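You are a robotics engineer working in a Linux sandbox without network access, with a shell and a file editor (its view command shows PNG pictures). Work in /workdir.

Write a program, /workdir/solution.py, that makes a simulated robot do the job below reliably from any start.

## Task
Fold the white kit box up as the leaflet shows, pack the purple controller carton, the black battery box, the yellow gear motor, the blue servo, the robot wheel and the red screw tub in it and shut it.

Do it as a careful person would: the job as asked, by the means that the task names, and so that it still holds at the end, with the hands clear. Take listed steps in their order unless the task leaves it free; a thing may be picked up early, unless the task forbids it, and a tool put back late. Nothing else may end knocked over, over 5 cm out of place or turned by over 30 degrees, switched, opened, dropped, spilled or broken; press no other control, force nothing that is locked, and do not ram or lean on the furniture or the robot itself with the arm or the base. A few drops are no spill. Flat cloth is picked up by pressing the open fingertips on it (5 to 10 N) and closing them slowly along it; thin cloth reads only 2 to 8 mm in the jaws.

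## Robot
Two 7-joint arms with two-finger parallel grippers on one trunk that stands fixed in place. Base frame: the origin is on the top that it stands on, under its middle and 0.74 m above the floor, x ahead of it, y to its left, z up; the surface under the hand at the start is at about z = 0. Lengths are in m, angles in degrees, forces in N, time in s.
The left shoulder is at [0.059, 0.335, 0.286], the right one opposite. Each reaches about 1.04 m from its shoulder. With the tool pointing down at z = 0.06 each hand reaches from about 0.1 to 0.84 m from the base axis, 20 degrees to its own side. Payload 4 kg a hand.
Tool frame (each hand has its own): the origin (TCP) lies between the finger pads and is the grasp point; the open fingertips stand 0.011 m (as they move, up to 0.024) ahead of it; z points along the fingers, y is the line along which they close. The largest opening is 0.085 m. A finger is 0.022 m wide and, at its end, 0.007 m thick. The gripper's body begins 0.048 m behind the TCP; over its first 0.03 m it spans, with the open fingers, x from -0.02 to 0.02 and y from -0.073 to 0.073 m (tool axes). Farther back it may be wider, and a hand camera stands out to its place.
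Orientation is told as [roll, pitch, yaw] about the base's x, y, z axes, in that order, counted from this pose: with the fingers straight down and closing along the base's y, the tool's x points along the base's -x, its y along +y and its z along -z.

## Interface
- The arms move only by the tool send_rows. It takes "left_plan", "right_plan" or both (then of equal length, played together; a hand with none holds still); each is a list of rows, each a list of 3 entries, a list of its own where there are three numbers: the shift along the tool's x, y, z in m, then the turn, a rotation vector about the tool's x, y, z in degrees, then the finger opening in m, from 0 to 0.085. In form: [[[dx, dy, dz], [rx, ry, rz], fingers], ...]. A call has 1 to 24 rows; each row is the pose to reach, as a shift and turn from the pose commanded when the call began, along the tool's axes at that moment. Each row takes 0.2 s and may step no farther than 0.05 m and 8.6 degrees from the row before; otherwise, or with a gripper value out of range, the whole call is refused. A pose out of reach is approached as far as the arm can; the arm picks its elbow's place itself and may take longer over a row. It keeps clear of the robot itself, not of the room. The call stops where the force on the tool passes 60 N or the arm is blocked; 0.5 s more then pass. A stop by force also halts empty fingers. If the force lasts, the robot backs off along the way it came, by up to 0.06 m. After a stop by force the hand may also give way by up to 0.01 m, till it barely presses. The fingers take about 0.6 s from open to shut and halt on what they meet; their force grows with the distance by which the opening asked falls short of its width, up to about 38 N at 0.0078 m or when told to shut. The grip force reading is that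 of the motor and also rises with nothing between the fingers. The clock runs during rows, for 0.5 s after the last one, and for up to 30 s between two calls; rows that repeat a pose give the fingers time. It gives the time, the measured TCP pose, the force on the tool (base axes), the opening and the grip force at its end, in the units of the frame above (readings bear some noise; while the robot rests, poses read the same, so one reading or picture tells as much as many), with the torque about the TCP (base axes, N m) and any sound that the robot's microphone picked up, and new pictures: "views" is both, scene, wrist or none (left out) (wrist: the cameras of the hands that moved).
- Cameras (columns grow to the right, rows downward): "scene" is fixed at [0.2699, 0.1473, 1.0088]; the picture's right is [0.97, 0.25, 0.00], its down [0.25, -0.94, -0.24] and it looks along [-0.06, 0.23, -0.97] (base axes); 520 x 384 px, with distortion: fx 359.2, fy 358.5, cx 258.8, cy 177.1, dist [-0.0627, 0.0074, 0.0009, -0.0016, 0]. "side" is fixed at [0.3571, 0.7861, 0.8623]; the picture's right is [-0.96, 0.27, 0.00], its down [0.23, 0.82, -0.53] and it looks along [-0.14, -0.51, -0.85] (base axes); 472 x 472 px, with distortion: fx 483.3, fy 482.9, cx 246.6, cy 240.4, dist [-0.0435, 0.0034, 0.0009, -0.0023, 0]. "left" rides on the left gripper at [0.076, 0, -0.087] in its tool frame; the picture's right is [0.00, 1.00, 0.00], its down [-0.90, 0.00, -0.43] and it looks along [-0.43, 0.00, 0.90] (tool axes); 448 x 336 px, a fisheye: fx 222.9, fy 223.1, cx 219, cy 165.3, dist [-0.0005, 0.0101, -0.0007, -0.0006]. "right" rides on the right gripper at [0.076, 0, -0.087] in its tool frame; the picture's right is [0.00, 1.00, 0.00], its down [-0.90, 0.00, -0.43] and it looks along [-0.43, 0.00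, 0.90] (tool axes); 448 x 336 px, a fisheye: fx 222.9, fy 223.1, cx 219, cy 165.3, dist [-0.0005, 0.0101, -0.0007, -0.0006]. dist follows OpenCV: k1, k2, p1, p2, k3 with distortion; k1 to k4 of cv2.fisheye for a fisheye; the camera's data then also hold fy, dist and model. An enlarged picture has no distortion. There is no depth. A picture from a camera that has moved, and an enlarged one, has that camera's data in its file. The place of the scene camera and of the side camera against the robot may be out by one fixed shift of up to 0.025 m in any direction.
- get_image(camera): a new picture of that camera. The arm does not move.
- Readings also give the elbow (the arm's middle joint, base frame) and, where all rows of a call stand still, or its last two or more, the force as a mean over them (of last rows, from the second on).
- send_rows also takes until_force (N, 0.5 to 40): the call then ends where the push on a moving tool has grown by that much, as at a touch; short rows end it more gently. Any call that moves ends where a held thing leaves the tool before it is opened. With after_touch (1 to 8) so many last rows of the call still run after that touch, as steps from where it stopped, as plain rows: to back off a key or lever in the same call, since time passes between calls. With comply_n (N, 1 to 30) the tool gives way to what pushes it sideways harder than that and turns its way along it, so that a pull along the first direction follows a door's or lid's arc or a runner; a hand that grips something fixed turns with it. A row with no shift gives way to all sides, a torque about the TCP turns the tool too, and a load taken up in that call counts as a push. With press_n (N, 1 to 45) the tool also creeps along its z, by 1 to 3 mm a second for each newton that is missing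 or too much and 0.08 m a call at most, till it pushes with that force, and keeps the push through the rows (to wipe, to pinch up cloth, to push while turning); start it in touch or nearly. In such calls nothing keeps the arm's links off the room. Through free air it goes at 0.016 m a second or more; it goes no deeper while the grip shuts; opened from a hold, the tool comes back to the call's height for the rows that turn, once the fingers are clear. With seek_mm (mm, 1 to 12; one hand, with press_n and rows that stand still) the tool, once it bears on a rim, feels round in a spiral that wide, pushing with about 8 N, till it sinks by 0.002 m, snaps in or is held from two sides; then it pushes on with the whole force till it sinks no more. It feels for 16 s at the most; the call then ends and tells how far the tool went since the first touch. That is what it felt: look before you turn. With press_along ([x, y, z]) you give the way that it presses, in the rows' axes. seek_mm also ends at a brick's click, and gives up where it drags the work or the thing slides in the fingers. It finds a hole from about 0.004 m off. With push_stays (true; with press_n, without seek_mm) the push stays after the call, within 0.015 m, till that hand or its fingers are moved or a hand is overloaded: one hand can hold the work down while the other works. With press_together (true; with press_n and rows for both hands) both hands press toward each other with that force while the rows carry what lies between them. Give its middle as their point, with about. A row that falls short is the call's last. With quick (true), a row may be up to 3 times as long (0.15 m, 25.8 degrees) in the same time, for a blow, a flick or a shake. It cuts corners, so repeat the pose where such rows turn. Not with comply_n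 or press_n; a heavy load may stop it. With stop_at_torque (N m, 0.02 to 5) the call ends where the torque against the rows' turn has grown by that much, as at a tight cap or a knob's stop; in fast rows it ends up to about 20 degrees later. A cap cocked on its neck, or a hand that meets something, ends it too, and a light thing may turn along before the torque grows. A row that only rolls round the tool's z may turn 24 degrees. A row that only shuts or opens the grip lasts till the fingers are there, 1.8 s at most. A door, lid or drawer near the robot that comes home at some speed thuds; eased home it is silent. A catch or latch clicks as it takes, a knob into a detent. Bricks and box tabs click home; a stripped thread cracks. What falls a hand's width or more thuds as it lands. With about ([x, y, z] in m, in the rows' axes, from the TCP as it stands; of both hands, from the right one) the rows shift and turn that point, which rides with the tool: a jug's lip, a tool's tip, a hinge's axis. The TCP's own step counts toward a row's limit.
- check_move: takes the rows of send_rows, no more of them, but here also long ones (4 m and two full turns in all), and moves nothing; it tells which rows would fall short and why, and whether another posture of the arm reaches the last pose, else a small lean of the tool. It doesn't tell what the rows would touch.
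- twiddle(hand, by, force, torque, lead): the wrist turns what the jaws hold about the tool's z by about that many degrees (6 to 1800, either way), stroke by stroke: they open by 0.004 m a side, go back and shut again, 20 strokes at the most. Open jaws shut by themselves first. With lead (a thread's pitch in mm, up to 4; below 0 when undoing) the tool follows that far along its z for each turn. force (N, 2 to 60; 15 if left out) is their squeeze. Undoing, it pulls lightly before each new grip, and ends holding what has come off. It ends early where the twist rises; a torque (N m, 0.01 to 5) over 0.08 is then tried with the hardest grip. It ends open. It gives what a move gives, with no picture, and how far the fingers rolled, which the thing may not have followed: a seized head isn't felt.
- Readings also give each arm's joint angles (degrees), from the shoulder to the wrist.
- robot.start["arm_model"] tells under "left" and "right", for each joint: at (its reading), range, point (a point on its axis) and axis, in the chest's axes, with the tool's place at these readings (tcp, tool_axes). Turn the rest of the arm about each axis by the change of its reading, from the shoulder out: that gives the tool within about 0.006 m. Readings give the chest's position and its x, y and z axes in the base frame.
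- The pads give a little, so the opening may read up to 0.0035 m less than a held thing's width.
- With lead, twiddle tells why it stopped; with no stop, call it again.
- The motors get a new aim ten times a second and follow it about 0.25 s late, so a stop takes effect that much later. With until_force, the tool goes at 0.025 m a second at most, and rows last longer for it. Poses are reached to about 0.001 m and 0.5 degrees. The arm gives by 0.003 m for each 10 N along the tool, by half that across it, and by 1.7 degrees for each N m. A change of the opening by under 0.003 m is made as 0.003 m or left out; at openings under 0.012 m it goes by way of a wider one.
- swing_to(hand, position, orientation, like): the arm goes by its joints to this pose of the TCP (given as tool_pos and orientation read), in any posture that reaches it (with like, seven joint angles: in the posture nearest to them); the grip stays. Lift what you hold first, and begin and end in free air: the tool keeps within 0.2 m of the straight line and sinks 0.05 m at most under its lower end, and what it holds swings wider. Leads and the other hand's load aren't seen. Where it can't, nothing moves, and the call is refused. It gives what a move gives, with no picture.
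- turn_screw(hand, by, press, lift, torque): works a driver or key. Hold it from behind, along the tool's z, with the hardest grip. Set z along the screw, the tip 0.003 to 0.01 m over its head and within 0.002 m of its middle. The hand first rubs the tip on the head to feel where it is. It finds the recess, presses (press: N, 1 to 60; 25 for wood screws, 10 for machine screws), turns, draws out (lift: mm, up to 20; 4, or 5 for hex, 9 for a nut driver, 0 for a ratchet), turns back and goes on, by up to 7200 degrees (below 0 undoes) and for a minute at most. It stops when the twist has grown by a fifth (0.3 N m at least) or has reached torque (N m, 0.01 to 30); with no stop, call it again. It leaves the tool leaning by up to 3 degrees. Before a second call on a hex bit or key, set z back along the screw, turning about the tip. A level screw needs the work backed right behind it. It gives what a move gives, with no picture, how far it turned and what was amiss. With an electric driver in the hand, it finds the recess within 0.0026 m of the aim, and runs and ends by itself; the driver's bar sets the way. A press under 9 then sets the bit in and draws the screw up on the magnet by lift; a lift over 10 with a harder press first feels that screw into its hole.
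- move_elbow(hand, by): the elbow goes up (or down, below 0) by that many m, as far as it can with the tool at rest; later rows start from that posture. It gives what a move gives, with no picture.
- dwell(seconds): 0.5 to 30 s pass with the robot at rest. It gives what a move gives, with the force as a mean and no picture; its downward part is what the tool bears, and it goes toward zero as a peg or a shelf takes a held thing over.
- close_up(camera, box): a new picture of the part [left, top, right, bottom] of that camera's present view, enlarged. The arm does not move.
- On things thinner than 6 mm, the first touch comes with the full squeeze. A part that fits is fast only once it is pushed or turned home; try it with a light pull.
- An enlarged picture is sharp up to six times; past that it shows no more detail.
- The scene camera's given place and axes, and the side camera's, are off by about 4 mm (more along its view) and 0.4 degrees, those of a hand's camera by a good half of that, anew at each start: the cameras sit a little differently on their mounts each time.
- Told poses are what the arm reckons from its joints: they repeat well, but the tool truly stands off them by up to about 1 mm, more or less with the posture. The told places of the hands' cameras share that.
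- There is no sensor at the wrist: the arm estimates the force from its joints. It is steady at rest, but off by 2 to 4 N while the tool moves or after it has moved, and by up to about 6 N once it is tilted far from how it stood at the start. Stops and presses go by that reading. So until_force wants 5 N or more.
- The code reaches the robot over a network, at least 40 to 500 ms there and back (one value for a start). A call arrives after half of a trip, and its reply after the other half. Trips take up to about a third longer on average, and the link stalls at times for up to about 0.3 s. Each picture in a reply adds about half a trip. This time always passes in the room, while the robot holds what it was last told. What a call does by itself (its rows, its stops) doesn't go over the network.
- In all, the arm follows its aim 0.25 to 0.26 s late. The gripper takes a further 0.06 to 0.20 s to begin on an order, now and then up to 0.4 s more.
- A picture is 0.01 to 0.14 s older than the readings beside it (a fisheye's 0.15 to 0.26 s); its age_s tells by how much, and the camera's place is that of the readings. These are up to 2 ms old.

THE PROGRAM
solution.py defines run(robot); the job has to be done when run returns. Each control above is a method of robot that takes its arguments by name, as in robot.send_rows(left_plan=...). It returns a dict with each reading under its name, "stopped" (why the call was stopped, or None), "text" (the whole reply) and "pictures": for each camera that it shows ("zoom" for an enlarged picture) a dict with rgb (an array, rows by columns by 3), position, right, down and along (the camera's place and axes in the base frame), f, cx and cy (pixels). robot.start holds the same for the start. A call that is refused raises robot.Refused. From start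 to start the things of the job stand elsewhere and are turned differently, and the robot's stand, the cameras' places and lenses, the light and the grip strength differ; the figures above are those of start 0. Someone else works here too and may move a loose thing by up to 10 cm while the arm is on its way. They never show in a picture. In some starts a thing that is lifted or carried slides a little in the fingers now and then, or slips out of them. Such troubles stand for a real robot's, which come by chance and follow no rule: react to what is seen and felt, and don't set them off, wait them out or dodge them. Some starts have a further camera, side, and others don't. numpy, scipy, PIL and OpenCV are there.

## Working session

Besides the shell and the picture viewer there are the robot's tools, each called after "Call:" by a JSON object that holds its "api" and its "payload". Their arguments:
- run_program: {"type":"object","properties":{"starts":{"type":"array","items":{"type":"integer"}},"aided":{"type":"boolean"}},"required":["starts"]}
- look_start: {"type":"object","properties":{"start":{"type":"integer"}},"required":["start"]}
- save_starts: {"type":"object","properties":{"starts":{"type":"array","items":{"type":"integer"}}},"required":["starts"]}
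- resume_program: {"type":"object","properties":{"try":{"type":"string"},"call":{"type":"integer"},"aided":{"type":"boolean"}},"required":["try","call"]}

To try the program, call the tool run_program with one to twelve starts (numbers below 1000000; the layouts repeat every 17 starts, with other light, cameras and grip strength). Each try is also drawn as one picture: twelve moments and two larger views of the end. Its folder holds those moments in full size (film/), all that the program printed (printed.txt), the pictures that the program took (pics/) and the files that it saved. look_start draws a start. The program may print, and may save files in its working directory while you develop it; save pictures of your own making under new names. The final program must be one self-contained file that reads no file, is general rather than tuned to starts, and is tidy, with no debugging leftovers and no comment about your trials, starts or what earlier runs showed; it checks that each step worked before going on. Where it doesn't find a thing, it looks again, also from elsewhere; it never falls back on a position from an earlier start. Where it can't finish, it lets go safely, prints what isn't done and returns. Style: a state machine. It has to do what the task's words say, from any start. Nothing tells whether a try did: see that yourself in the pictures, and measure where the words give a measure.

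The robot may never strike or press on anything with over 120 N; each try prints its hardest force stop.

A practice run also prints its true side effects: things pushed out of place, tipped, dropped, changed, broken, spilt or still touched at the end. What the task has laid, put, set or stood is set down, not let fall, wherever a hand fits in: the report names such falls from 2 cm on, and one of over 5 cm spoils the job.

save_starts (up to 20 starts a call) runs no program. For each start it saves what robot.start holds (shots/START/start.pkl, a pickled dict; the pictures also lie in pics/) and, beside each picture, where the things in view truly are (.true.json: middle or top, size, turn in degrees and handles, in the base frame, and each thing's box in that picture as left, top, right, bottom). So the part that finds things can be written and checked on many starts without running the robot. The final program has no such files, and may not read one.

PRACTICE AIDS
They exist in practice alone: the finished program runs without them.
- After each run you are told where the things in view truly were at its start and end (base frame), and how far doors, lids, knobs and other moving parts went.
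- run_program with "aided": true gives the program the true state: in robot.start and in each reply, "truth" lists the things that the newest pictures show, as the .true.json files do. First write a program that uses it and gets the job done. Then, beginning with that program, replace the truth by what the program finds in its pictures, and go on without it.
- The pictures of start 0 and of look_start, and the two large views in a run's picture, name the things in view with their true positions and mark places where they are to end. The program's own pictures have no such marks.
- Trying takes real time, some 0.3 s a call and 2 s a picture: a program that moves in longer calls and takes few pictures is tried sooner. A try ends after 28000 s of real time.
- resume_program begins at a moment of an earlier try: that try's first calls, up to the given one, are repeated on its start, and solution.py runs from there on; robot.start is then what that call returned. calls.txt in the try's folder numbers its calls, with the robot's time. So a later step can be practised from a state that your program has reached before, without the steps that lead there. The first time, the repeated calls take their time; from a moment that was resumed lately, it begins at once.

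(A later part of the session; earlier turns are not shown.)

```bash
cd /workdir; ls src; wc -l src/*; cat src/50_job.py | sed -n 1,330p
```

```text
10_geometry.py
20_planner.py
30_strokes.py
33_steps.py
35_placing.py
37_pictures.py
38_tracking.py
39_room.py
40_motion.py
50_job.py
   206 src/10_geometry.py
   427 src/20_planner.py
   362 src/30_strokes.py
    91 src/33_steps.py
   198 src/35_placing.py
   291 src/37_pictures.py
   152 src/38_tracking.py
   207 src/39_room.py
   173 src/40_motion.py
   528 src/50_job.py
  2635 total
# ---------------------------------------------------------------- the state machine

MOST_TRIES, MOST_SLIDES, MOST_TROUBLES = 7, 7, 14
CLEAR_VOTE, FOLDED_EAR_WIDTH, LEAST_GRIP, LEAST_HOLD = 120, 0.0052, 0.009, 3

# A thing in a hand: the tool's lean, the thing's measures as it is held, and where it was taken.
Grip = collections.namedtuple("Grip", "hand lean kind origin")


def item_block(name, frame):
    kind = KINDS[name]
    half, top = vec(kind.length, kind.width, 0) / 2, kind.height + TRAY_FLOOR
    return Post(*frame.origin[:2], half[0], 0, top) if kind.round else Block(frame, -half, half + Z * top)


class Job:
    """Each state is a method that does its part and returns the next state."""

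    def __init__(self, robot):
        self.robot, self.planner = robot, Planner(robot.start)
        self.hands = Hands(robot, self.planner)
        self.eyes, self.placer = Eyes(robot, self.hands), Placer(self.planner)
        self.todo, self.tries = list(itertools.chain(*STAGES)), collections.Counter()
        self.step = self.plan = self.unchecked = self.failed = self.pinched = None
        self.held = self.last_place = self.overlooked = None
        self.slides, self.troubles, self.sights, self.stowed = 0, 0, [], set()

    def run(self):
        state = self.survey
        while state:
            try:
                state = state()
            except (Trouble, self.robot.Refused) as trouble:
                print(f"{self.step or 'looking round'}: {trouble}")
                self.troubles += 1
                state = self.recover if self.troubles <= MOST_TROUBLES else None
        print("Not done: " + ", ".join(self.todo) if self.todo else "The box is folded, packed and shut.")

    # ---- what the states share

    @property
    def box(self):
        return self.eyes.tracker.box

    @property
    def folds(self):
        return self.eyes.tracker.folds

    def stages(self):
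        return [names for names in ([name for name in stage if name in self.todo] for stage in STAGES) if names]

    def bring(self, choices, frame):
        self.hands.bring(choices, frame, standing_blocks(self.box, self.folds))

    def play(self, choice, *parts, **options):
        """Make a stroke on the box, or some of its parts."""
        self.hands.follow({choice.hand: choice.stroke.placed(self.box).poses(*parts)}, **options)

    def touched(self, shift):
        self.eyes.tracker.loosen(shift, 2.0)
        self.sights = []

    def shun(self, choice):
        """Make the step in another way, or elsewhere, the next time."""
        self.placer.failures[self.step].append(self.box)
        self.planner.shunned[choice.hand].append(choice.joints[0])

    def go_and_see(self, target, distance, hands=HANDS):
        """Take a hand's camera to a new view of a place; gives the pictures, those of the fixed cameras too."""
        choices = []
        for hand in hands:
            blockers = np.r_[POLE_SPHERES, BASE_SPHERES, np.c_[self.hands.spheres(OTHER[hand])[0], ARM_RADII]]
            earlier = [axes for other, axes in self.sights if other == hand or len(hands) > 1]
            options = viewpoints(target, distance, self.hands.aim[hand].width, earlier, blockers)
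            options.avoiding(standing_blocks(self.box, self.folds), allowance=-0.02)
            survey = self.planner.survey(hand, options, Frame(), self.hands.joints())
            gaps = gap_between(survey.spheres, self.hands.spheres(OTHER[hand]), ARM_RADII)[:, 0]
            choices += [choice._replace(price=choice.price + 0.008 * (gap < 0.03)) for choice, gap in zip(survey, gaps)]
        choice = max(choices, key=lambda c: merit(c.room, c.price), default=None)
        if not choice:
            return self.eyes.look(*hands, *self.eyes.fixed)
        self.sights.append((choice.hand, choice.stroke.axes[0]))
        self.bring([choice], Frame())
        return self.eyes.look(choice.hand, *self.eyes.fixed)

    def see_box(self, *hands):
        """Make sure of the box's place, from where the hands are or else from better places.

        Where a stroke has failed, the creases are weighed anew: what is half folded may spring out at any time."""
        sprung = None
        if self.failed in self.todo:
            sprung = outcomes(self.failed) + [{}]
            self.eyes.expect(sprung, CLEAR_VOTE)
        verdict = self.eyes.follow_box(self.eyes.look(*hands, *self.eyes.fixed[:1]), sprung)
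        for attempt in range(4):
            if verdict != "lost" and self.eyes.tracker.doubt() < 0.0022:
                return attempt == 0
            verdict = self.eyes.follow_box(self.go_and_see(self.box.origin, 0.4), sprung, 0.16 + 0.2 * attempt)
        if verdict == "lost":
            raise Trouble("the box is not to be found")
        return False

    def still_there(self, planned, *hands):
        """A last look with the hands in place; true if the plan holds."""
        return self.see_box(*hands) and apart(planned, self.box, FLOOR_CORNERS) < 0.008

    def learn_room(self, views):
        self.planner.things = self.eyes.obstacles(views)
        self.placer.table, self.placer.tray = self.eyes.table, self.eyes.tray

    # ---- the states

    def survey(self):
        """Find everything, and let each hand's camera see the blank from two sides, which shows how it is mounted."""
        eyes = self.eyes
        views = eyes.look(*eyes.fixed, *HANDS)
        for _ in range(2):
            eyes.find_all(views)
            self.learn_room(views)
            left, right = (self.go_and_see(self.box(Y * 0.06), 0.42, (hand,)) for hand in HANDS)
            views += left[:1] + right
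        if eyes.follow_box(left[:1] + right, reach=0.3) != "seen":
            raise Trouble("the blank is not to be found")
        far_end = np.sign((self.box.origin - eyes.tray.origin) @ eyes.table.frame.axes[:, 0])
        views += self.go_and_see(eyes.table.frame(X * far_end * (eyes.table.half[0] - 0.25)), 0.5)
        self.learn_room(views)
        return self.choose

    def choose(self):
        """Take the roomiest step of those that are due, or make room."""
        if self.held:
            return self.stow
        if not self.todo:
            return None
        due = self.stages()[0]
        self.step = due[0]
        if any(self.tries[name] >= MOST_TRIES for name in due) or self.slides > MOST_SLIDES:
            return self.give_up
        if self.step in KINDS and self.unseen():
            return self.seek
        for name in set(due) & set(KINDS):
            self.placer.pickups[name] = [(hand, lean) for hand, lean in itertools.product(HANDS, GRIP_LEANS)
                                         if self.pick_plan(name, hand, (lean,))]
        if self.step in KINDS and not any(self.placer.pickups[name] for name in due):
            return self.unblock
        steps = [Step(name, self.folds, self.tries[name]) for name in due]
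        plans = {step.name: self.placer.plan(step, self.box, self.hands.joints()) for step in steps}
        plans = {name: plan for name, plan in plans.items() if plan and plan[0] > GOOD_MERIT - 0.006 * self.slides}
        if not plans:
            return self.slide
        self.step = max(plans, key=lambda name: plans[name][0] - 0.01 * self.tries[name])
        self.plan = plans[self.step]
        return self.fetch if self.step in KINDS else self.fold

    def slide(self):
        """Move the box over the table: by a standing wall, or while it is flat with a pressing fingertip."""
        self.slides += 1
        planned = self.box
        move = self.placer.move(planned, self.folds, self.stages(), self.hands.joints())
        if not move:
            self.placer.ease()
            return self.choose
        frames, choice = move
        if apart(frames[-1], self.placer.goal, FLOOR_CORNERS) > 0.01:
            self.slides -= 0.7
        hand, stroke = choice.hand, choice.stroke
        self.bring([choice], planned)
        if not self.still_there(planned, hand):
            return self.choose
        way = stroke.placed(self.box).poses()
        self.touched(0.004)
        if "wall" in stroke.note:
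            self.hands.follow({hand: way[1:] + way[-1:] * 2})
            for frame in (frames[1:][i:i + 12] for i in range(0, len(frames) - 1, 12)):
                self.hands.follow({hand: [stroke.placed(f).poses()[-1]._replace(pace=0.015) for f in frame]})
                self.eyes.tracker.put_box(frame[-1], 0.004)
            self.hands.follow({hand: stroke.placed(frames[-1]).poses()[-2::-1]})
        else:
            self.drag(choice, way, frames[-1].origin)
        self.see_box(hand)
        return self.choose

    def drag(self, choice, way, goal):
        """The fingertip slips on the card, so look how far the card has followed and go on, unless the fingers jam."""
        hand, pressing = choice.hand, way[-1]._replace(load=STEADYING_FORCE)
        left = DRAG_SLIP * np.linalg.norm(goal - self.box.origin)
        self.hands.follow({hand: way[1:-1] + [pressing]})
        for _ in range(3):
            rest = goal - self.box.origin
            length = min(np.linalg.norm(rest), left)
            if length < 0.004:
                break
            pressing, left = pressing._replace(position=pressing.position + unit(rest) * length), left - length
            if not self.hands.follow({hand: [pressing]}, may_stop=True, until_force=JAMMING_FORCE):
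                self.planner.shunned[hand].append(choice.joints[0])
                break
            self.eyes.tracker.put_box(Frame(self.box.origin + unit(rest) * length / DRAG_SLIP, self.box.axes), 0.008)
            self.eyes.follow_box(self.eyes.look(hand, *self.eyes.fixed))
        self.hands.shift(hand, Z * (HOVER + 0.005), 0.02)

    def fold(self):
        """One hand presses the card down, where the step needs that, and the other makes the stroke."""
        planned, (_, worker, holder) = self.box, self.plan
        choices = [choice for choice in (worker, holder) if choice]
        self.bring(choices, planned)
        if not self.still_there(planned, *(choice.hand for choice in choices)):
            self.tries[self.step] += 0.5
            return self.choose
        self.tries[self.step] += 1
        press = holder and holder.stroke.placed(self.box).poses()
        if holder and not self.hold_down(holder.hand, press, planned):
            self.shun(holder)
            self.hands.follow({holder.hand: press[2::-1]})
            self.touched(0.006)
            self.see_box(*HANDS)
            return self.choose
        self.unchecked, self.pinched, self.hands.clicks = self.step, None, 0
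        if self.step in ("inner wall", "lid"):
            return self.shut if self.step == "lid" else self.lock
        if self.step in EARS:
            self.play(worker, "fold")
            self.pinched = self.hands.width(worker.hand)
            self.play(worker, "leave")
        else:
            self.play(worker)
        if holder:
            self.hands.follow({holder.hand: press[-2::-1]})
        return self.check

    def hold_down(self, hand, press, planned):
        """Press on the card; true if the hand bears on it and the other hand's camera sees it where it was."""
        unloaded = self.hands.force(hand)[2]
        self.hands.follow({hand: press[1:4]})
        if self.hands.force(hand)[2] < unloaded + LEAST_HOLD:
            return False
        self.touched(0.0007)
        lost = self.eyes.follow_box(self.eyes.look(OTHER[hand])) == "lost" and self.tries[self.step] < 2
        return not lost and apart(planned, self.box, FLOOR_CORNERS) < 0.012

    def lock(self):
        """While the jaws hold the two walls together, the other hand presses on their top, till both tabs click."""
        hands, (_, worker, holder) = self.hands, self.plan
        for parts, slack in ((["straddle"], 0.006), (["tuck", "squeeze"], 0.02)):
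            self.play(worker, *parts)
            if hands.width(worker.hand) > hands.aim[worker.hand].width + slack:
                raise Trouble("the inner wall has not gone down between the jaws")
        self.play(holder, "cross", "hover")
        for attempt in range(3):
            if attempt:
                self.play(holder, "hover")
                self.play(worker, "release", "squeeze")
            self.play(worker, "ease")
            self.play(holder, "touch")
            self.play(holder, "seat", may_stop=True)
            if hands.clicks >= 2:
                break
        for choice, part in ((worker, "release"), (holder, "touch"), (worker, "leave"), (holder, "leave")):
            self.play(choice, part)
        return self.check

    def shut(self):
        """The front hand lets go of the wall and tucks the flap in, while the rear hand brings the lid down."""
        _, rear, front = self.plan
        for choice, part in ((rear, "lay_over"), (front, "wait"), (rear, "lower"), (front, "push")):
            self.play(choice, part)
        self.hands.follow({choice.hand: choice.stroke.placed(self.box).poses("guide") for choice in (rear, front)})
        self.play(front, "leave")
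        self.play(rear, "press", "leave")
        return self.check

    def check(self):
        """See what the stroke has done to the creases."""
        name, eyes, possible = self.unchecked, self.eyes, outcomes(self.unchecked)
        good = np.array([made(name, {**self.folds, **outcome}) for outcome in possible])
        clicked, verdicts = self.hands.clicks >= 2, set()
        felt = (self.pinched or 0) > FOLDED_EAR_WIDTH if name in EARS else name == "inner wall" and clicked
        self.touched(0.003 if self.plan[2] else 0.008)
        eyes.expect(possible, 1 + 2 * CLEAR_VOTE * felt)
        for attempt in range(4):
            crease = self.box(PANELS[name].crease * (0.5, 0.7, 0))
            views = self.go_and_see(crease, 0.36) if attempt else eyes.look(*HANDS, *eyes.fixed)
            verdict = eyes.follow_box(views, possible, 0.16 + 0.05 * attempt)
            verdicts.add(verdict)
            lead = abs(eyes.votes[good].max() - eyes.votes[~good].max())
            exact = name in EARS + ("inner wall",) or eyes.tracker.doubt(name) < 2.5
            if verdict != "lost" and lead > CLEAR_VOTE and exact and eyes.tracker.doubt() < 0.0022:
                break
        if "seen" not in verdicts:
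            raise Trouble("the box is not to be made out")
        self.unchecked, self.slides = None, 0
        worked = good[eyes.votes.argmax()] if name in ("inner wall", "lid") else made(name, self.folds)
        if worked and (name != "inner wall" or clicked or self.tries[name] >= 3):
            self.todo.remove(name)
            eyes.tracker.fasten(LOCKED if name == "inner wall" else {})
        else:
            self.failed = name
            self.shun(self.plan[1])
            self.hands.set_jaws(self.plan[1].hand, WIDEST)
        return self.choose

    def seek(self):
        """Look for the things that are still to be packed: where they should be, then all over the table.

        One that was set down in the box and is nowhere else is only hidden there."""
        eyes, table = self.eyes, self.eyes.table
        likely = (self.last_place, eyes.tray.origin, self.box.origin)
        places = [(place, 0.3, 0.24) for place in likely if place is not None]
        places += [(table.frame(X * share * table.half[0]), 0.45, 2.0) for share in (0, 0.6, -0.6)]
        for target, distance, reach in places:
            if self.unseen():
                views = self.go_and_see(target, distance)
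                for name in self.unseen():
                    if eyes.find_item(name, views, target, reach):
                        self.take_stock(name)
        for name in self.unseen():
            self.tries[name] += 2
            if name in self.stowed:
                self.stowed.remove(name)
                self.todo.remove(name)
        return self.choose if set(self.todo) & set(KINDS) else self.count

    def unseen(self):
        return [name for name in KINDS if name in self.todo and name not in self.eyes.items]

    def other_things(self, name):
        packed = {other: self.box @ slot_of(KINDS[other]) for other in KINDS if other not in self.todo}
        return [item_block(other, frame) for other, frame in {**self.eyes.items, **packed}.items() if other != name]

    def pick_plan(self, name, hand, leans, by_its_ends=False):
        item, options = self.eyes.items[name], pick_strokes(KINDS[name], leans, by_its_ends)
```

```bash
cd /workdir; sed -n 330,528p src/50_job.py; cat src/35_placing.py
```

```text
        item, options = self.eyes.items[name], pick_strokes(KINDS[name], leans, by_its_ends)
        obstacles = self.other_things(name) + standing_blocks(self.box, self.folds)
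        gaps = clearance(obstacles, item(options.spheres), HAND_RADII).min(1)
        options.room = np.minimum(options.room, 2 * gaps + 0.012)
        return self.planner.without("tray").alone(options, item, self.hands.joints(), (hand,))

    def place_plan(self, grip, joints):
        options = stowing_strokes(grip.kind, (grip.lean,), self.folds)
        return self.planner.alone(options, self.box, {grip.hand: joints}, (grip.hand,))

    def fetch(self):
        """Take the next thing up, in a way in which it can be put into the box."""
        pairs = []
        for hand, lean in self.placer.pickups[self.step]:
            pick = self.pick_plan(self.step, hand, (lean,))
            place = self.place_plan(Grip(hand, lean, KINDS[self.step], None), pick.joints[-1])
            if place:
                pairs.append((merit(min(pick.room, place.room), pick.price + place.price), pick))
        if not pairs:
            return self.slide
        return self.stow if self.take(max(pairs, key=lambda pair: pair[0])[1]) else self.choose

    def unblock(self):
        """No finger gets down beside the things that are left: take one by its ends and set it apart."""
        for name, hand in itertools.product(self.stages()[0], HANDS):
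            pick = self.pick_plan(name, hand, GRIP_LEANS, by_its_ends=True)
            if pick:
                self.step = name
                return self.put_back if self.take(pick) else self.choose
        self.tries[self.step] += 1
        del self.eyes.items[self.step]
        return self.slide

    def take(self, pick):
        """Take a thing up, with a look from above and one from close by, since it may be moved; true if it is held."""
        name, eyes, hands, hand = self.step, self.eyes, self.hands, pick.hand
        kind, planned = KINDS[name], eyes.items.pop(name)
        self.last_place = planned.origin
        self.tries[name] += 0.5
        self.bring([pick], planned)
        seen = eyes.find_item(name, eyes.look(hand), planned.origin, 0.14)
        if not seen and self.overlooked != name:
            self.overlooked = name
            return False
        found, self.overlooked = eyes.items.setdefault(name, planned), None
        item = Frame(found.origin, planned.axes @ turn(Z, 0.0 if kind.round else wrap(found.yaw - planned.yaw, 180)))
        if apart(planned, item, np.r_[[X, -X]] * kind.length / 2) > min(0.6 * pick.room, 0.02):
            return False
        way = pick.stroke.placed(item).poses()
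        hands.follow({hand: way[:2]})
        eyes.find_item(name, eyes.look(hand), item.origin, 0.14)
        moved = np.linalg.norm(eyes.items.pop(name).origin - item.origin) > 0.008 and self.tries[name] < 2.5
        if not moved and hands.feel_down(hand, way[2]) < 0.006:
            hands.follow({hand: way[3:]})
            hands.set_jaws(hand, 0.0)
            if LEAST_GRIP < hands.width(hand) < way[2].width - 0.002:
                facing = Frame(item.origin, turn(Z, pick.stroke.note["yaw"]) @ item.axes)
                self.held = Grip(hand, pick.stroke.note["lean"], kind._replace(width=hands.width(hand)), facing)
                hands.shift(hand, Z * HOVER, 0.02)
                return True
        hands.set_jaws(hand, way[0].width)
        hands.follow({hand: way[:1]})
        return False

    def holding(self):
        """Whether the thing is still between the fingers; if not, it should lie about under them."""
        hand = self.held.hand
        self.last_place = self.hands.pose(hand).position * (1, 1, 0)
        if self.hands.width(hand) < LEAST_GRIP:
            self.held = None
        return bool(self.held)

    def set_down(self, way):
        """Lower the held thing till it stands and let it go; False, with it still held, if it met something high up."""
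        hand, hands = self.held.hand, self.hands
        hands.follow({hand: way[:2]})
        stands = hands.feel_down(hand, way[2]) < 0.028 and self.holding()
        if stands:
            self.held = None
            hands.set_jaws(hand, hands.width(hand) + 0.008)
        hands.follow({hand: [way[-1]._replace(width=hands.aim[hand].width)]})
        return stands

    def stow(self):
        """Set the held thing down in its place in the box, and see that it stands there."""
        name, planned, grip = self.step, self.box, self.held
        if not self.holding():
            return self.choose
        place = self.place_plan(grip, self.hands.joints()[grip.hand])
        if not place or self.tries[name] > MOST_TRIES:
            return self.put_back
        self.bring([place], planned)
        if not self.holding() or not self.still_there(planned, grip.hand):
            return self.choose
        done = self.set_down(place.stroke.placed(self.box).poses())
        self.touched(0.0007 if done else 0.004)
        if not done:
            self.tries[name] += 1
            return self.choose
        self.eyes.items[name], self.slides = self.box @ slot_of(grip.kind), 0
        self.eyes.find_item(name, self.eyes.look(grip.hand), self.last_place, 0.12)
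        self.take_stock(name)
        return self.choose if set(self.todo) & set(KINDS) else self.count

    def take_stock(self, name):
        self.stowed.discard(name)
        if self.packed(name):
            self.stowed.add(name)
            self.todo.remove(name)

    def inside(self, name):
        return (np.abs(self.box.local(self.eyes.items[name].origin)[:2]) < (HALF_X - 0.01, HALF_Y - 0.01)).all()

    def packed(self, name):
        """Whether a thing lies in the box, and either in its own place or where it is better left."""
        kind, item = KINDS[name], self.eyes.items[name]
        if not self.inside(name):
            return False
        askew = not kind.round and abs(wrap(item.yaw - self.box.yaw - 90, 180)) > 20
        placed = not askew and np.linalg.norm(item.origin - self.box((*kind.slot, 0))) < 0.01
        return placed or self.tries[name] > 1.5 or not any(self.pick_plan(name, hand, GRIP_LEANS) for hand in HANDS)

    def put_back(self):
        """Set the held thing down where the tray has most room."""
        grip, others = self.held, self.other_things(self.step)
        spots = self.eyes.tray([(x, y, 0) for x in np.linspace(-0.05, 0.05, 5) for y in np.linspace(-0.08, 0.08, 7)])
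        room = np.minimum(clearance(others, spots[:, None]), 0.06)
        room -= 0.05 * np.linalg.norm(spots - grip.origin.origin, axis=1)
        options = place_strokes(grip.kind, (grip.lean,), Frame(Z * TRAY_FLOOR))
        for spot in [*spots[np.argsort(-room)[:4]], grip.origin.origin]:
            frame = Frame(spot, grip.origin.axes)
            choice = self.planner.without("tray").alone(options, frame, self.hands.joints(), (grip.hand,))
            if choice:
                self.bring([choice], frame)
                if self.set_down(choice.stroke.placed(frame).poses()) or not self.held:
                    return self.choose
        raise Trouble("there is no place to set the thing down")

    def count(self):
        """See all six things in the box before it is shut."""
        missing = [name for name in KINDS if name in self.stowed]
        for _ in range(3):
            if missing:
                views = self.go_and_see(self.box.origin, 0.3)
                self.eyes.follow_box(views)
                missing = [name for name in missing
                           if not (self.eyes.find_item(name, views[:1], self.box.origin, 0.11) and self.inside(name))]
        for name in missing:
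            self.eyes.items.pop(name, None)
            self.tries[name] += 1
        self.todo += missing
        return self.choose

    def recover(self):
        """Let go of the card, lift the hands clear and see how things stand."""
        if self.troubles == MOST_TROUBLES:
            return self.give_up
        self.lift_hands()
        if not self.step:
            return self.survey
        if self.unchecked:
            return self.check
        self.touched(0.004)
        self.see_box(*HANDS)
        return self.choose

    def lift_hands(self):
        """The hand that holds the card down goes last; one that is hemmed in tries again, edging to its own side."""
        holder = self.plan and self.plan[2]
        waiting = [OTHER[holder.hand], holder.hand] if holder else list(HANDS)
        for edging in (0.0, 0.0, 0.1):
            for hand in list(waiting):
                with contextlib.suppress(Trouble, self.robot.Refused):
                    self.lift(hand, Y * edging * ARM_FOOT[hand][1])
                    waiting.remove(hand)

    def lift(self, hand, aside):
        """Open the jaws a little, unless they hold a thing to pack, and draw the hand off the card."""
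        hands, aim = self.hands, self.hands.aim[hand]
        if not (self.held and self.held.hand == hand):
            hands.set_jaws(hand, min(hands.width(hand) + 0.02, WIDEST))
        if aim.position[2] < HOVER + 0.04:
            way = 2 * Z - aim.axes[:, 2]
            hands.shift(hand, way / way[2] * (HOVER + 0.05 - aim.position[2]) + aside, EASY, may_stop=True)
        elif clearance(standing_blocks(self.box, {**self.folds, "back wall": 60}), aim.position[None]) < 0.1:
            hands.shift(hand, aside - 0.04 * aim.axes[:, 2], EASY, may_stop=True)

    def give_up(self):
        """Set down what is held, right where it is, and lift the hands clear."""
        if self.held:
            hand, aim, self.held = self.held.hand, self.hands.aim[self.held.hand], None
            with contextlib.suppress(Trouble, self.robot.Refused):
                self.hands.feel_down(hand, aim._replace(position=aim.position * (1, 1, 0) + Z * 0.025, pace=0.02))
        self.lift_hands()
        return None


def run(robot):
    Job(robot).run()


# ---------------------------------------------------------------- where the box should lie

GOOD_MERIT, CARD_MARGIN, MOST_NUDGE = 0.008, 0.007, 0.028
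PIXEL, CELL, YAW_STEP = 0.0025, 5, 5.0
SWING_ARM, LONG_CARRY = 0.2, 0.48
LONGEST_DRAG, DRAG_SLIP = 0.1, 1.5


def slide_frames(start, goal, step=0.02):
    """The box's frames on a straight way from start to goal."""
    swing = wrap(goal.yaw - start.yaw)
    count = int(max(np.linalg.norm(goal.origin - start.origin), 0.3 * np.radians(abs(swing))) / step) + 2
    return [Frame.on_table(*(start.origin + share * (goal.origin - start.origin))[:2], start.yaw + share * swing)
            for share in np.linspace(0, 1, count)]


def frames_along(corners, step):
    return corners[:1] + [frame for a, b in zip(corners, corners[1:]) for frame in slide_frames(a, b, step)[1:]]


class Lattice:
    """Places and turns of the box all over the table, and the shortest free slide to each of them."""

    def __init__(self, box, room, table, rim, may_turn, nudge):
        self.base, self.border = Frame(box.origin, table.frame.axes), int(0.36 / PIXEL)
        self.yaws = box.yaw - self.base.yaw + (np.arange(-200, 201, YAW_STEP) if may_turn else np.zeros(1))
        ends = np.array([[-1], [1]]) * (table.half[:2] - 0.06) - table.frame.local(box.origin)[:2]
        first, last = (np.array([np.minimum(ends[0], 0), np.maximum(ends[1], 0)]) / (CELL * PIXEL)).astype(int)
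        self.span, home = CELL * (last - first) + 1, (len(self.yaws) // 2, *-first)
        ticks = [np.arange(CELL * a - self.border, CELL * b + self.border + 1) * PIXEL for a, b in zip(first, last)]
        ground = self.base(np.stack(np.meshgrid(*ticks, [0.006], indexing="ij"), -1))
        self.low, self.footing = clearance(room, ground - Z * 0.1) + nudge, -table.distance(ground[:, :, 0])
        self.high = np.minimum(self.low, clearance(STAND, ground))
        self.room = self.room_for(np.r_[rim, RIMS["floor"] + 0.01 * Z], FLOOR_CORNERS)
        passable = self.room >= CARD_MARGIN
        near_home = tuple(slice(max(i - 2, 0), i + 3) for i in home)
        passable[near_home] |= self.room[near_home] >= self.room[home]
        regions = ndimage.label(passable, np.ones((3, 3, 3)))[0]
        self.nodes = np.argwhere(regions == regions[home])
        self.marks = (self.nodes - home) * (SWING_ARM * np.radians(YAW_STEP), CELL * PIXEL, CELL * PIXEL)
        pairs = spatial.cKDTree(self.nodes).query_pairs(1.8, output_type="ndarray").T
        tight = 1 + 150 * np.maximum(0.02 - self.at_nodes(self.room), 0)
        lengths = np.linalg.norm(self.marks[pairs[0]] - self.marks[pairs[1]], axis=1) * tight[pairs].mean(0)
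        graph = sparse.coo_matrix((lengths, pairs), (len(self.nodes),) * 2)
        start = np.abs(self.marks).sum(1).argmin()
        self.way, self.before = sparse.csgraph.dijkstra(graph, False, start, True)

    def at_nodes(self, volume):
        return volume[tuple(self.nodes.T)]

    def least_under(self, field, points):
        least = np.ones((len(self.yaws), *(self.span // CELL + 1)))
        points = points[np.unique((points[:, :2] / 0.008).round(), axis=0, return_index=True)[1]]
        for layer, yaw in zip(least, self.yaws):
            for i, j, _ in (points @ turn(Z, yaw).T / PIXEL).round().astype(int) + self.border:
                np.minimum(layer, field[i:i + self.span[0]:CELL, j:j + self.span[1]:CELL], out=layer)
        return least

    def room_for(self, points, backed):
        """The room round card points, flat ones passing under the robot's feet, and the table left round others."""
        raised = points[:, 2] > 0.006
        fields = ((self.low, points[~raised]), (self.high, points[raised]), (self.footing, backed))
        return np.minimum.reduce([self.least_under(field, part) for field, part in fields])

    def frame(self, node):
        return self.base.moved(*self.marks[node, 1:], self.yaws[self.nodes[node, 0]])

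    def around(self, frame, radius):
        swing = SWING_ARM * np.radians(wrap(self.yaws[self.nodes[:, 0]] + self.base.yaw - frame.yaw))
        offsets = np.c_[swing, self.marks[:, 1:] - self.base.local(frame.origin)[:2]]
        return np.flatnonzero(np.linalg.norm(offsets, axis=1) < radius)

    def path(self, node):
        """The corners of the slide to a node."""
        chain = [node]
        while self.before[chain[-1]] >= 0:
            chain.append(self.before[chain[-1]])
        chain, corners = chain[::-1], [0]
        room = self.at_nodes(self.room)[chain]
        while corners[-1] < len(chain) - 1:
            a = corners[-1]
            for b in range(len(chain) - 1, a, -1):
                line = np.linspace(self.nodes[chain[a]], self.nodes[chain[b]], 2 * (b - a) + 1)
                passed = ndimage.map_coordinates(self.room, line.T, order=1, mode="nearest").min()
                as_roomy = passed > min(room[a:b + 1].min(), 0.02) - 0.002
                if b == a + 1 or (as_roomy and abs(line[-1, 0] - line[0, 0]) < 20):
                    corners.append(b)
                    break
        return [self.frame(chain[i]) for i in corners]


class Placer:
    """Judges where on the table the box gives the arms room for what comes next."""

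    def __init__(self, planner):
        self.planner, self.ahead, folds = planner, {}, {}
        self.table = self.tray = self.goal = None
        self.pickups = dict.fromkeys(KINDS, list(itertools.product(HANDS, GRIP_LEANS)))
        self.failures, self.nudge = collections.defaultdict(list), 0.0
        for name in itertools.chain(*STAGES):
            self.ahead[name] = Step(name, folds)
            folds.update(outcomes(name)[-1])

    def ease(self):
        """With no other way left, the card may nudge the loose things beside it by a little."""
        self.nudge = min(self.nudge + 0.007, MOST_NUDGE)

    def plan(self, step, box, joints_now=None, rough=False):
        """The hands' parts in a step where the box lies: (merit, worker, holder), or None."""
        sweep = box(step.sweep)
        room = min(clearance(self.planner.room, sweep - Z * self.nudge) + self.nudge,
                   clearance(STAND, sweep[sweep[:, 2] > 0.006]))
        failures = sum(apart(box, other, FLOOR_CORNERS) < 0.02 for other in self.failures[step.name])
        if room < 0.005 or failures > 1 or self.table.distance(box(step.backing)).max() > 0:
            return None
        work, hold = step.rough if rough else (step.work, step.hold)
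        if hold:
            plan = self.planner.together(work, hold.over(self.table, box), box, joints_now, 2 if rough else 8)
        else:
            plans = ((merit(choice.room, choice.price), choice, None)
                     for hand in HANDS for choice in self.planner.survey(hand, work, box, joints_now)
                     if (hand, choice.stroke.note["lean"]) in self.pickups[step.name])
            plan = max(plans, key=lambda plan: plan[0], default=None)
        return plan and (min(plan[0], room + 0.002), *plan[1:])

    def prospect(self, box, stages, rough):
        """About how many of the coming steps can be made where the box lies, the roomy ones counting more."""
        total = 0.0
        for stage in stages:
            plans = [self.plan(self.ahead[name], box, rough=rough) for name in stage]
            merits = np.array([plan[0] for plan in plans if plan and plan[0] > 0])
            total += np.minimum(0.2 + 70 * merits, 0.8 + 12 * merits).sum() * (0.3 if stage[0] in KINDS else 1)
            rough = True
            if len(merits) < len(stage):
                break
        return total

    def goals(self, lattice, stages, toil):
        """Nodes of the lattice at which the job can go on, the best first; the search widens till one is good."""
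        fits = [lattice.room_for(self.ahead[name].sweep, self.ahead[name].backing) for name in stages[0]]
        fits = np.clip([lattice.at_nodes(np.minimum(fit, lattice.room)) - 0.004 for fit in fits], 0, 0.012).sum(0)
        rated = {}

        def rate(nodes, count, reach=1.0):
            nodes = np.array([node for node in nodes if fits[node] > 0 and node not in rated], int)
            chance = fits[nodes] * np.exp(-toil[nodes] / reach)
            for node in nodes[np.argsort(self.planner.random.exponential(size=len(nodes)) / chance)[:count]]:
                rated[node] = self.prospect(lattice.frame(node), stages, True)
            return sorted((node for node in rated if rated[node] > 0), key=lambda node: toil[node] - rated[node])

        if self.goal:
            rate(lattice.around(self.goal, 0.02), 8)
        for count, reach in ((70, 0.3), (140, 0.6), (400, 3.0), (1200, 9.0)):
            best = rate(range(len(fits)), count, reach)
            for rank in (2, 1, 0, 0)[max(3 - len(best), 0):] if best else ():
                best = rate(lattice.around(lattice.frame(best[rank]), 0.035), 8)
            if best and rated[best[0]] > 0.8 - count / 1000:
                break
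        return best

    def first_leg(self, frames, grips, joints_now):
        """The part of a slide that one grip can take, if other grips can take the rest: (frames, choice), or None."""
        for count in dict.fromkeys(max(2, round(share * len(frames))) for share in (1, 0.8, 0.6, 0.4, 0.2)):
            part = frames[:count]
            choice = self.planner.alone(grips.carried(part[:-1:2] + part[-1:]), Frame(), joints_now)
            if choice:
                goes_on = count == len(frames) or self.first_leg(frames[count - 1:], grips, None)
                return (part, choice) if goes_on else None
        return None

    def first_drag(self, frames, joints_now):
        """The part of a straight slide that one pressing fingertip can take: (frames, choice), or None."""
        for share in (1, 0.7, 0.4):
            part = frames[:max(2, round(share * min(len(frames), LONGEST_DRAG / 0.01 + 1)))]
            overshot = Frame(part[0].origin + DRAG_SLIP * (part[-1].origin - part[0].origin), part[0].axes)
            choice = self.planner.alone(holds(FLOOR_SPOTS, []).carried([part[0], overshot]), Frame(), joints_now)
            if choice:
                return part, choice
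        return None

    def move(self, box, folds, stages, joints_now=None):
        """The best slide for the coming steps, as far as one hold can take it: (frames, choice), or None."""
        grips, failed = wall_grips(folds), []
        rim = rim_points(Frame(), {name: angle for name, angle in folds.items() if abs(angle) > 8})
        lattice = Lattice(box, self.planner.room, self.table, rim, grips is not None, self.nudge)
        carry = np.linalg.norm(lattice.marks[:, 1:] - lattice.base.local(self.tray.origin)[:2], axis=1)
        toil = (2 if grips else 5) * lattice.way + 15 * np.maximum(carry - LONG_CARRY, 0)
        for node in self.goals(lattice, stages, toil):
            if len(failed) < 12 and lattice.way[node] > 0 and not any(node in near for near in failed):
                corners, self.goal = lattice.path(node), lattice.frame(node)
                leg = (self.first_leg(frames_along(corners, 0.02), grips, joints_now) if grips
                       else self.first_drag(frames_along(corners[:2], 0.01), joints_now))
                if leg:
                    return leg
                failed.append(lattice.around(self.goal, 0.03))
        return None
```

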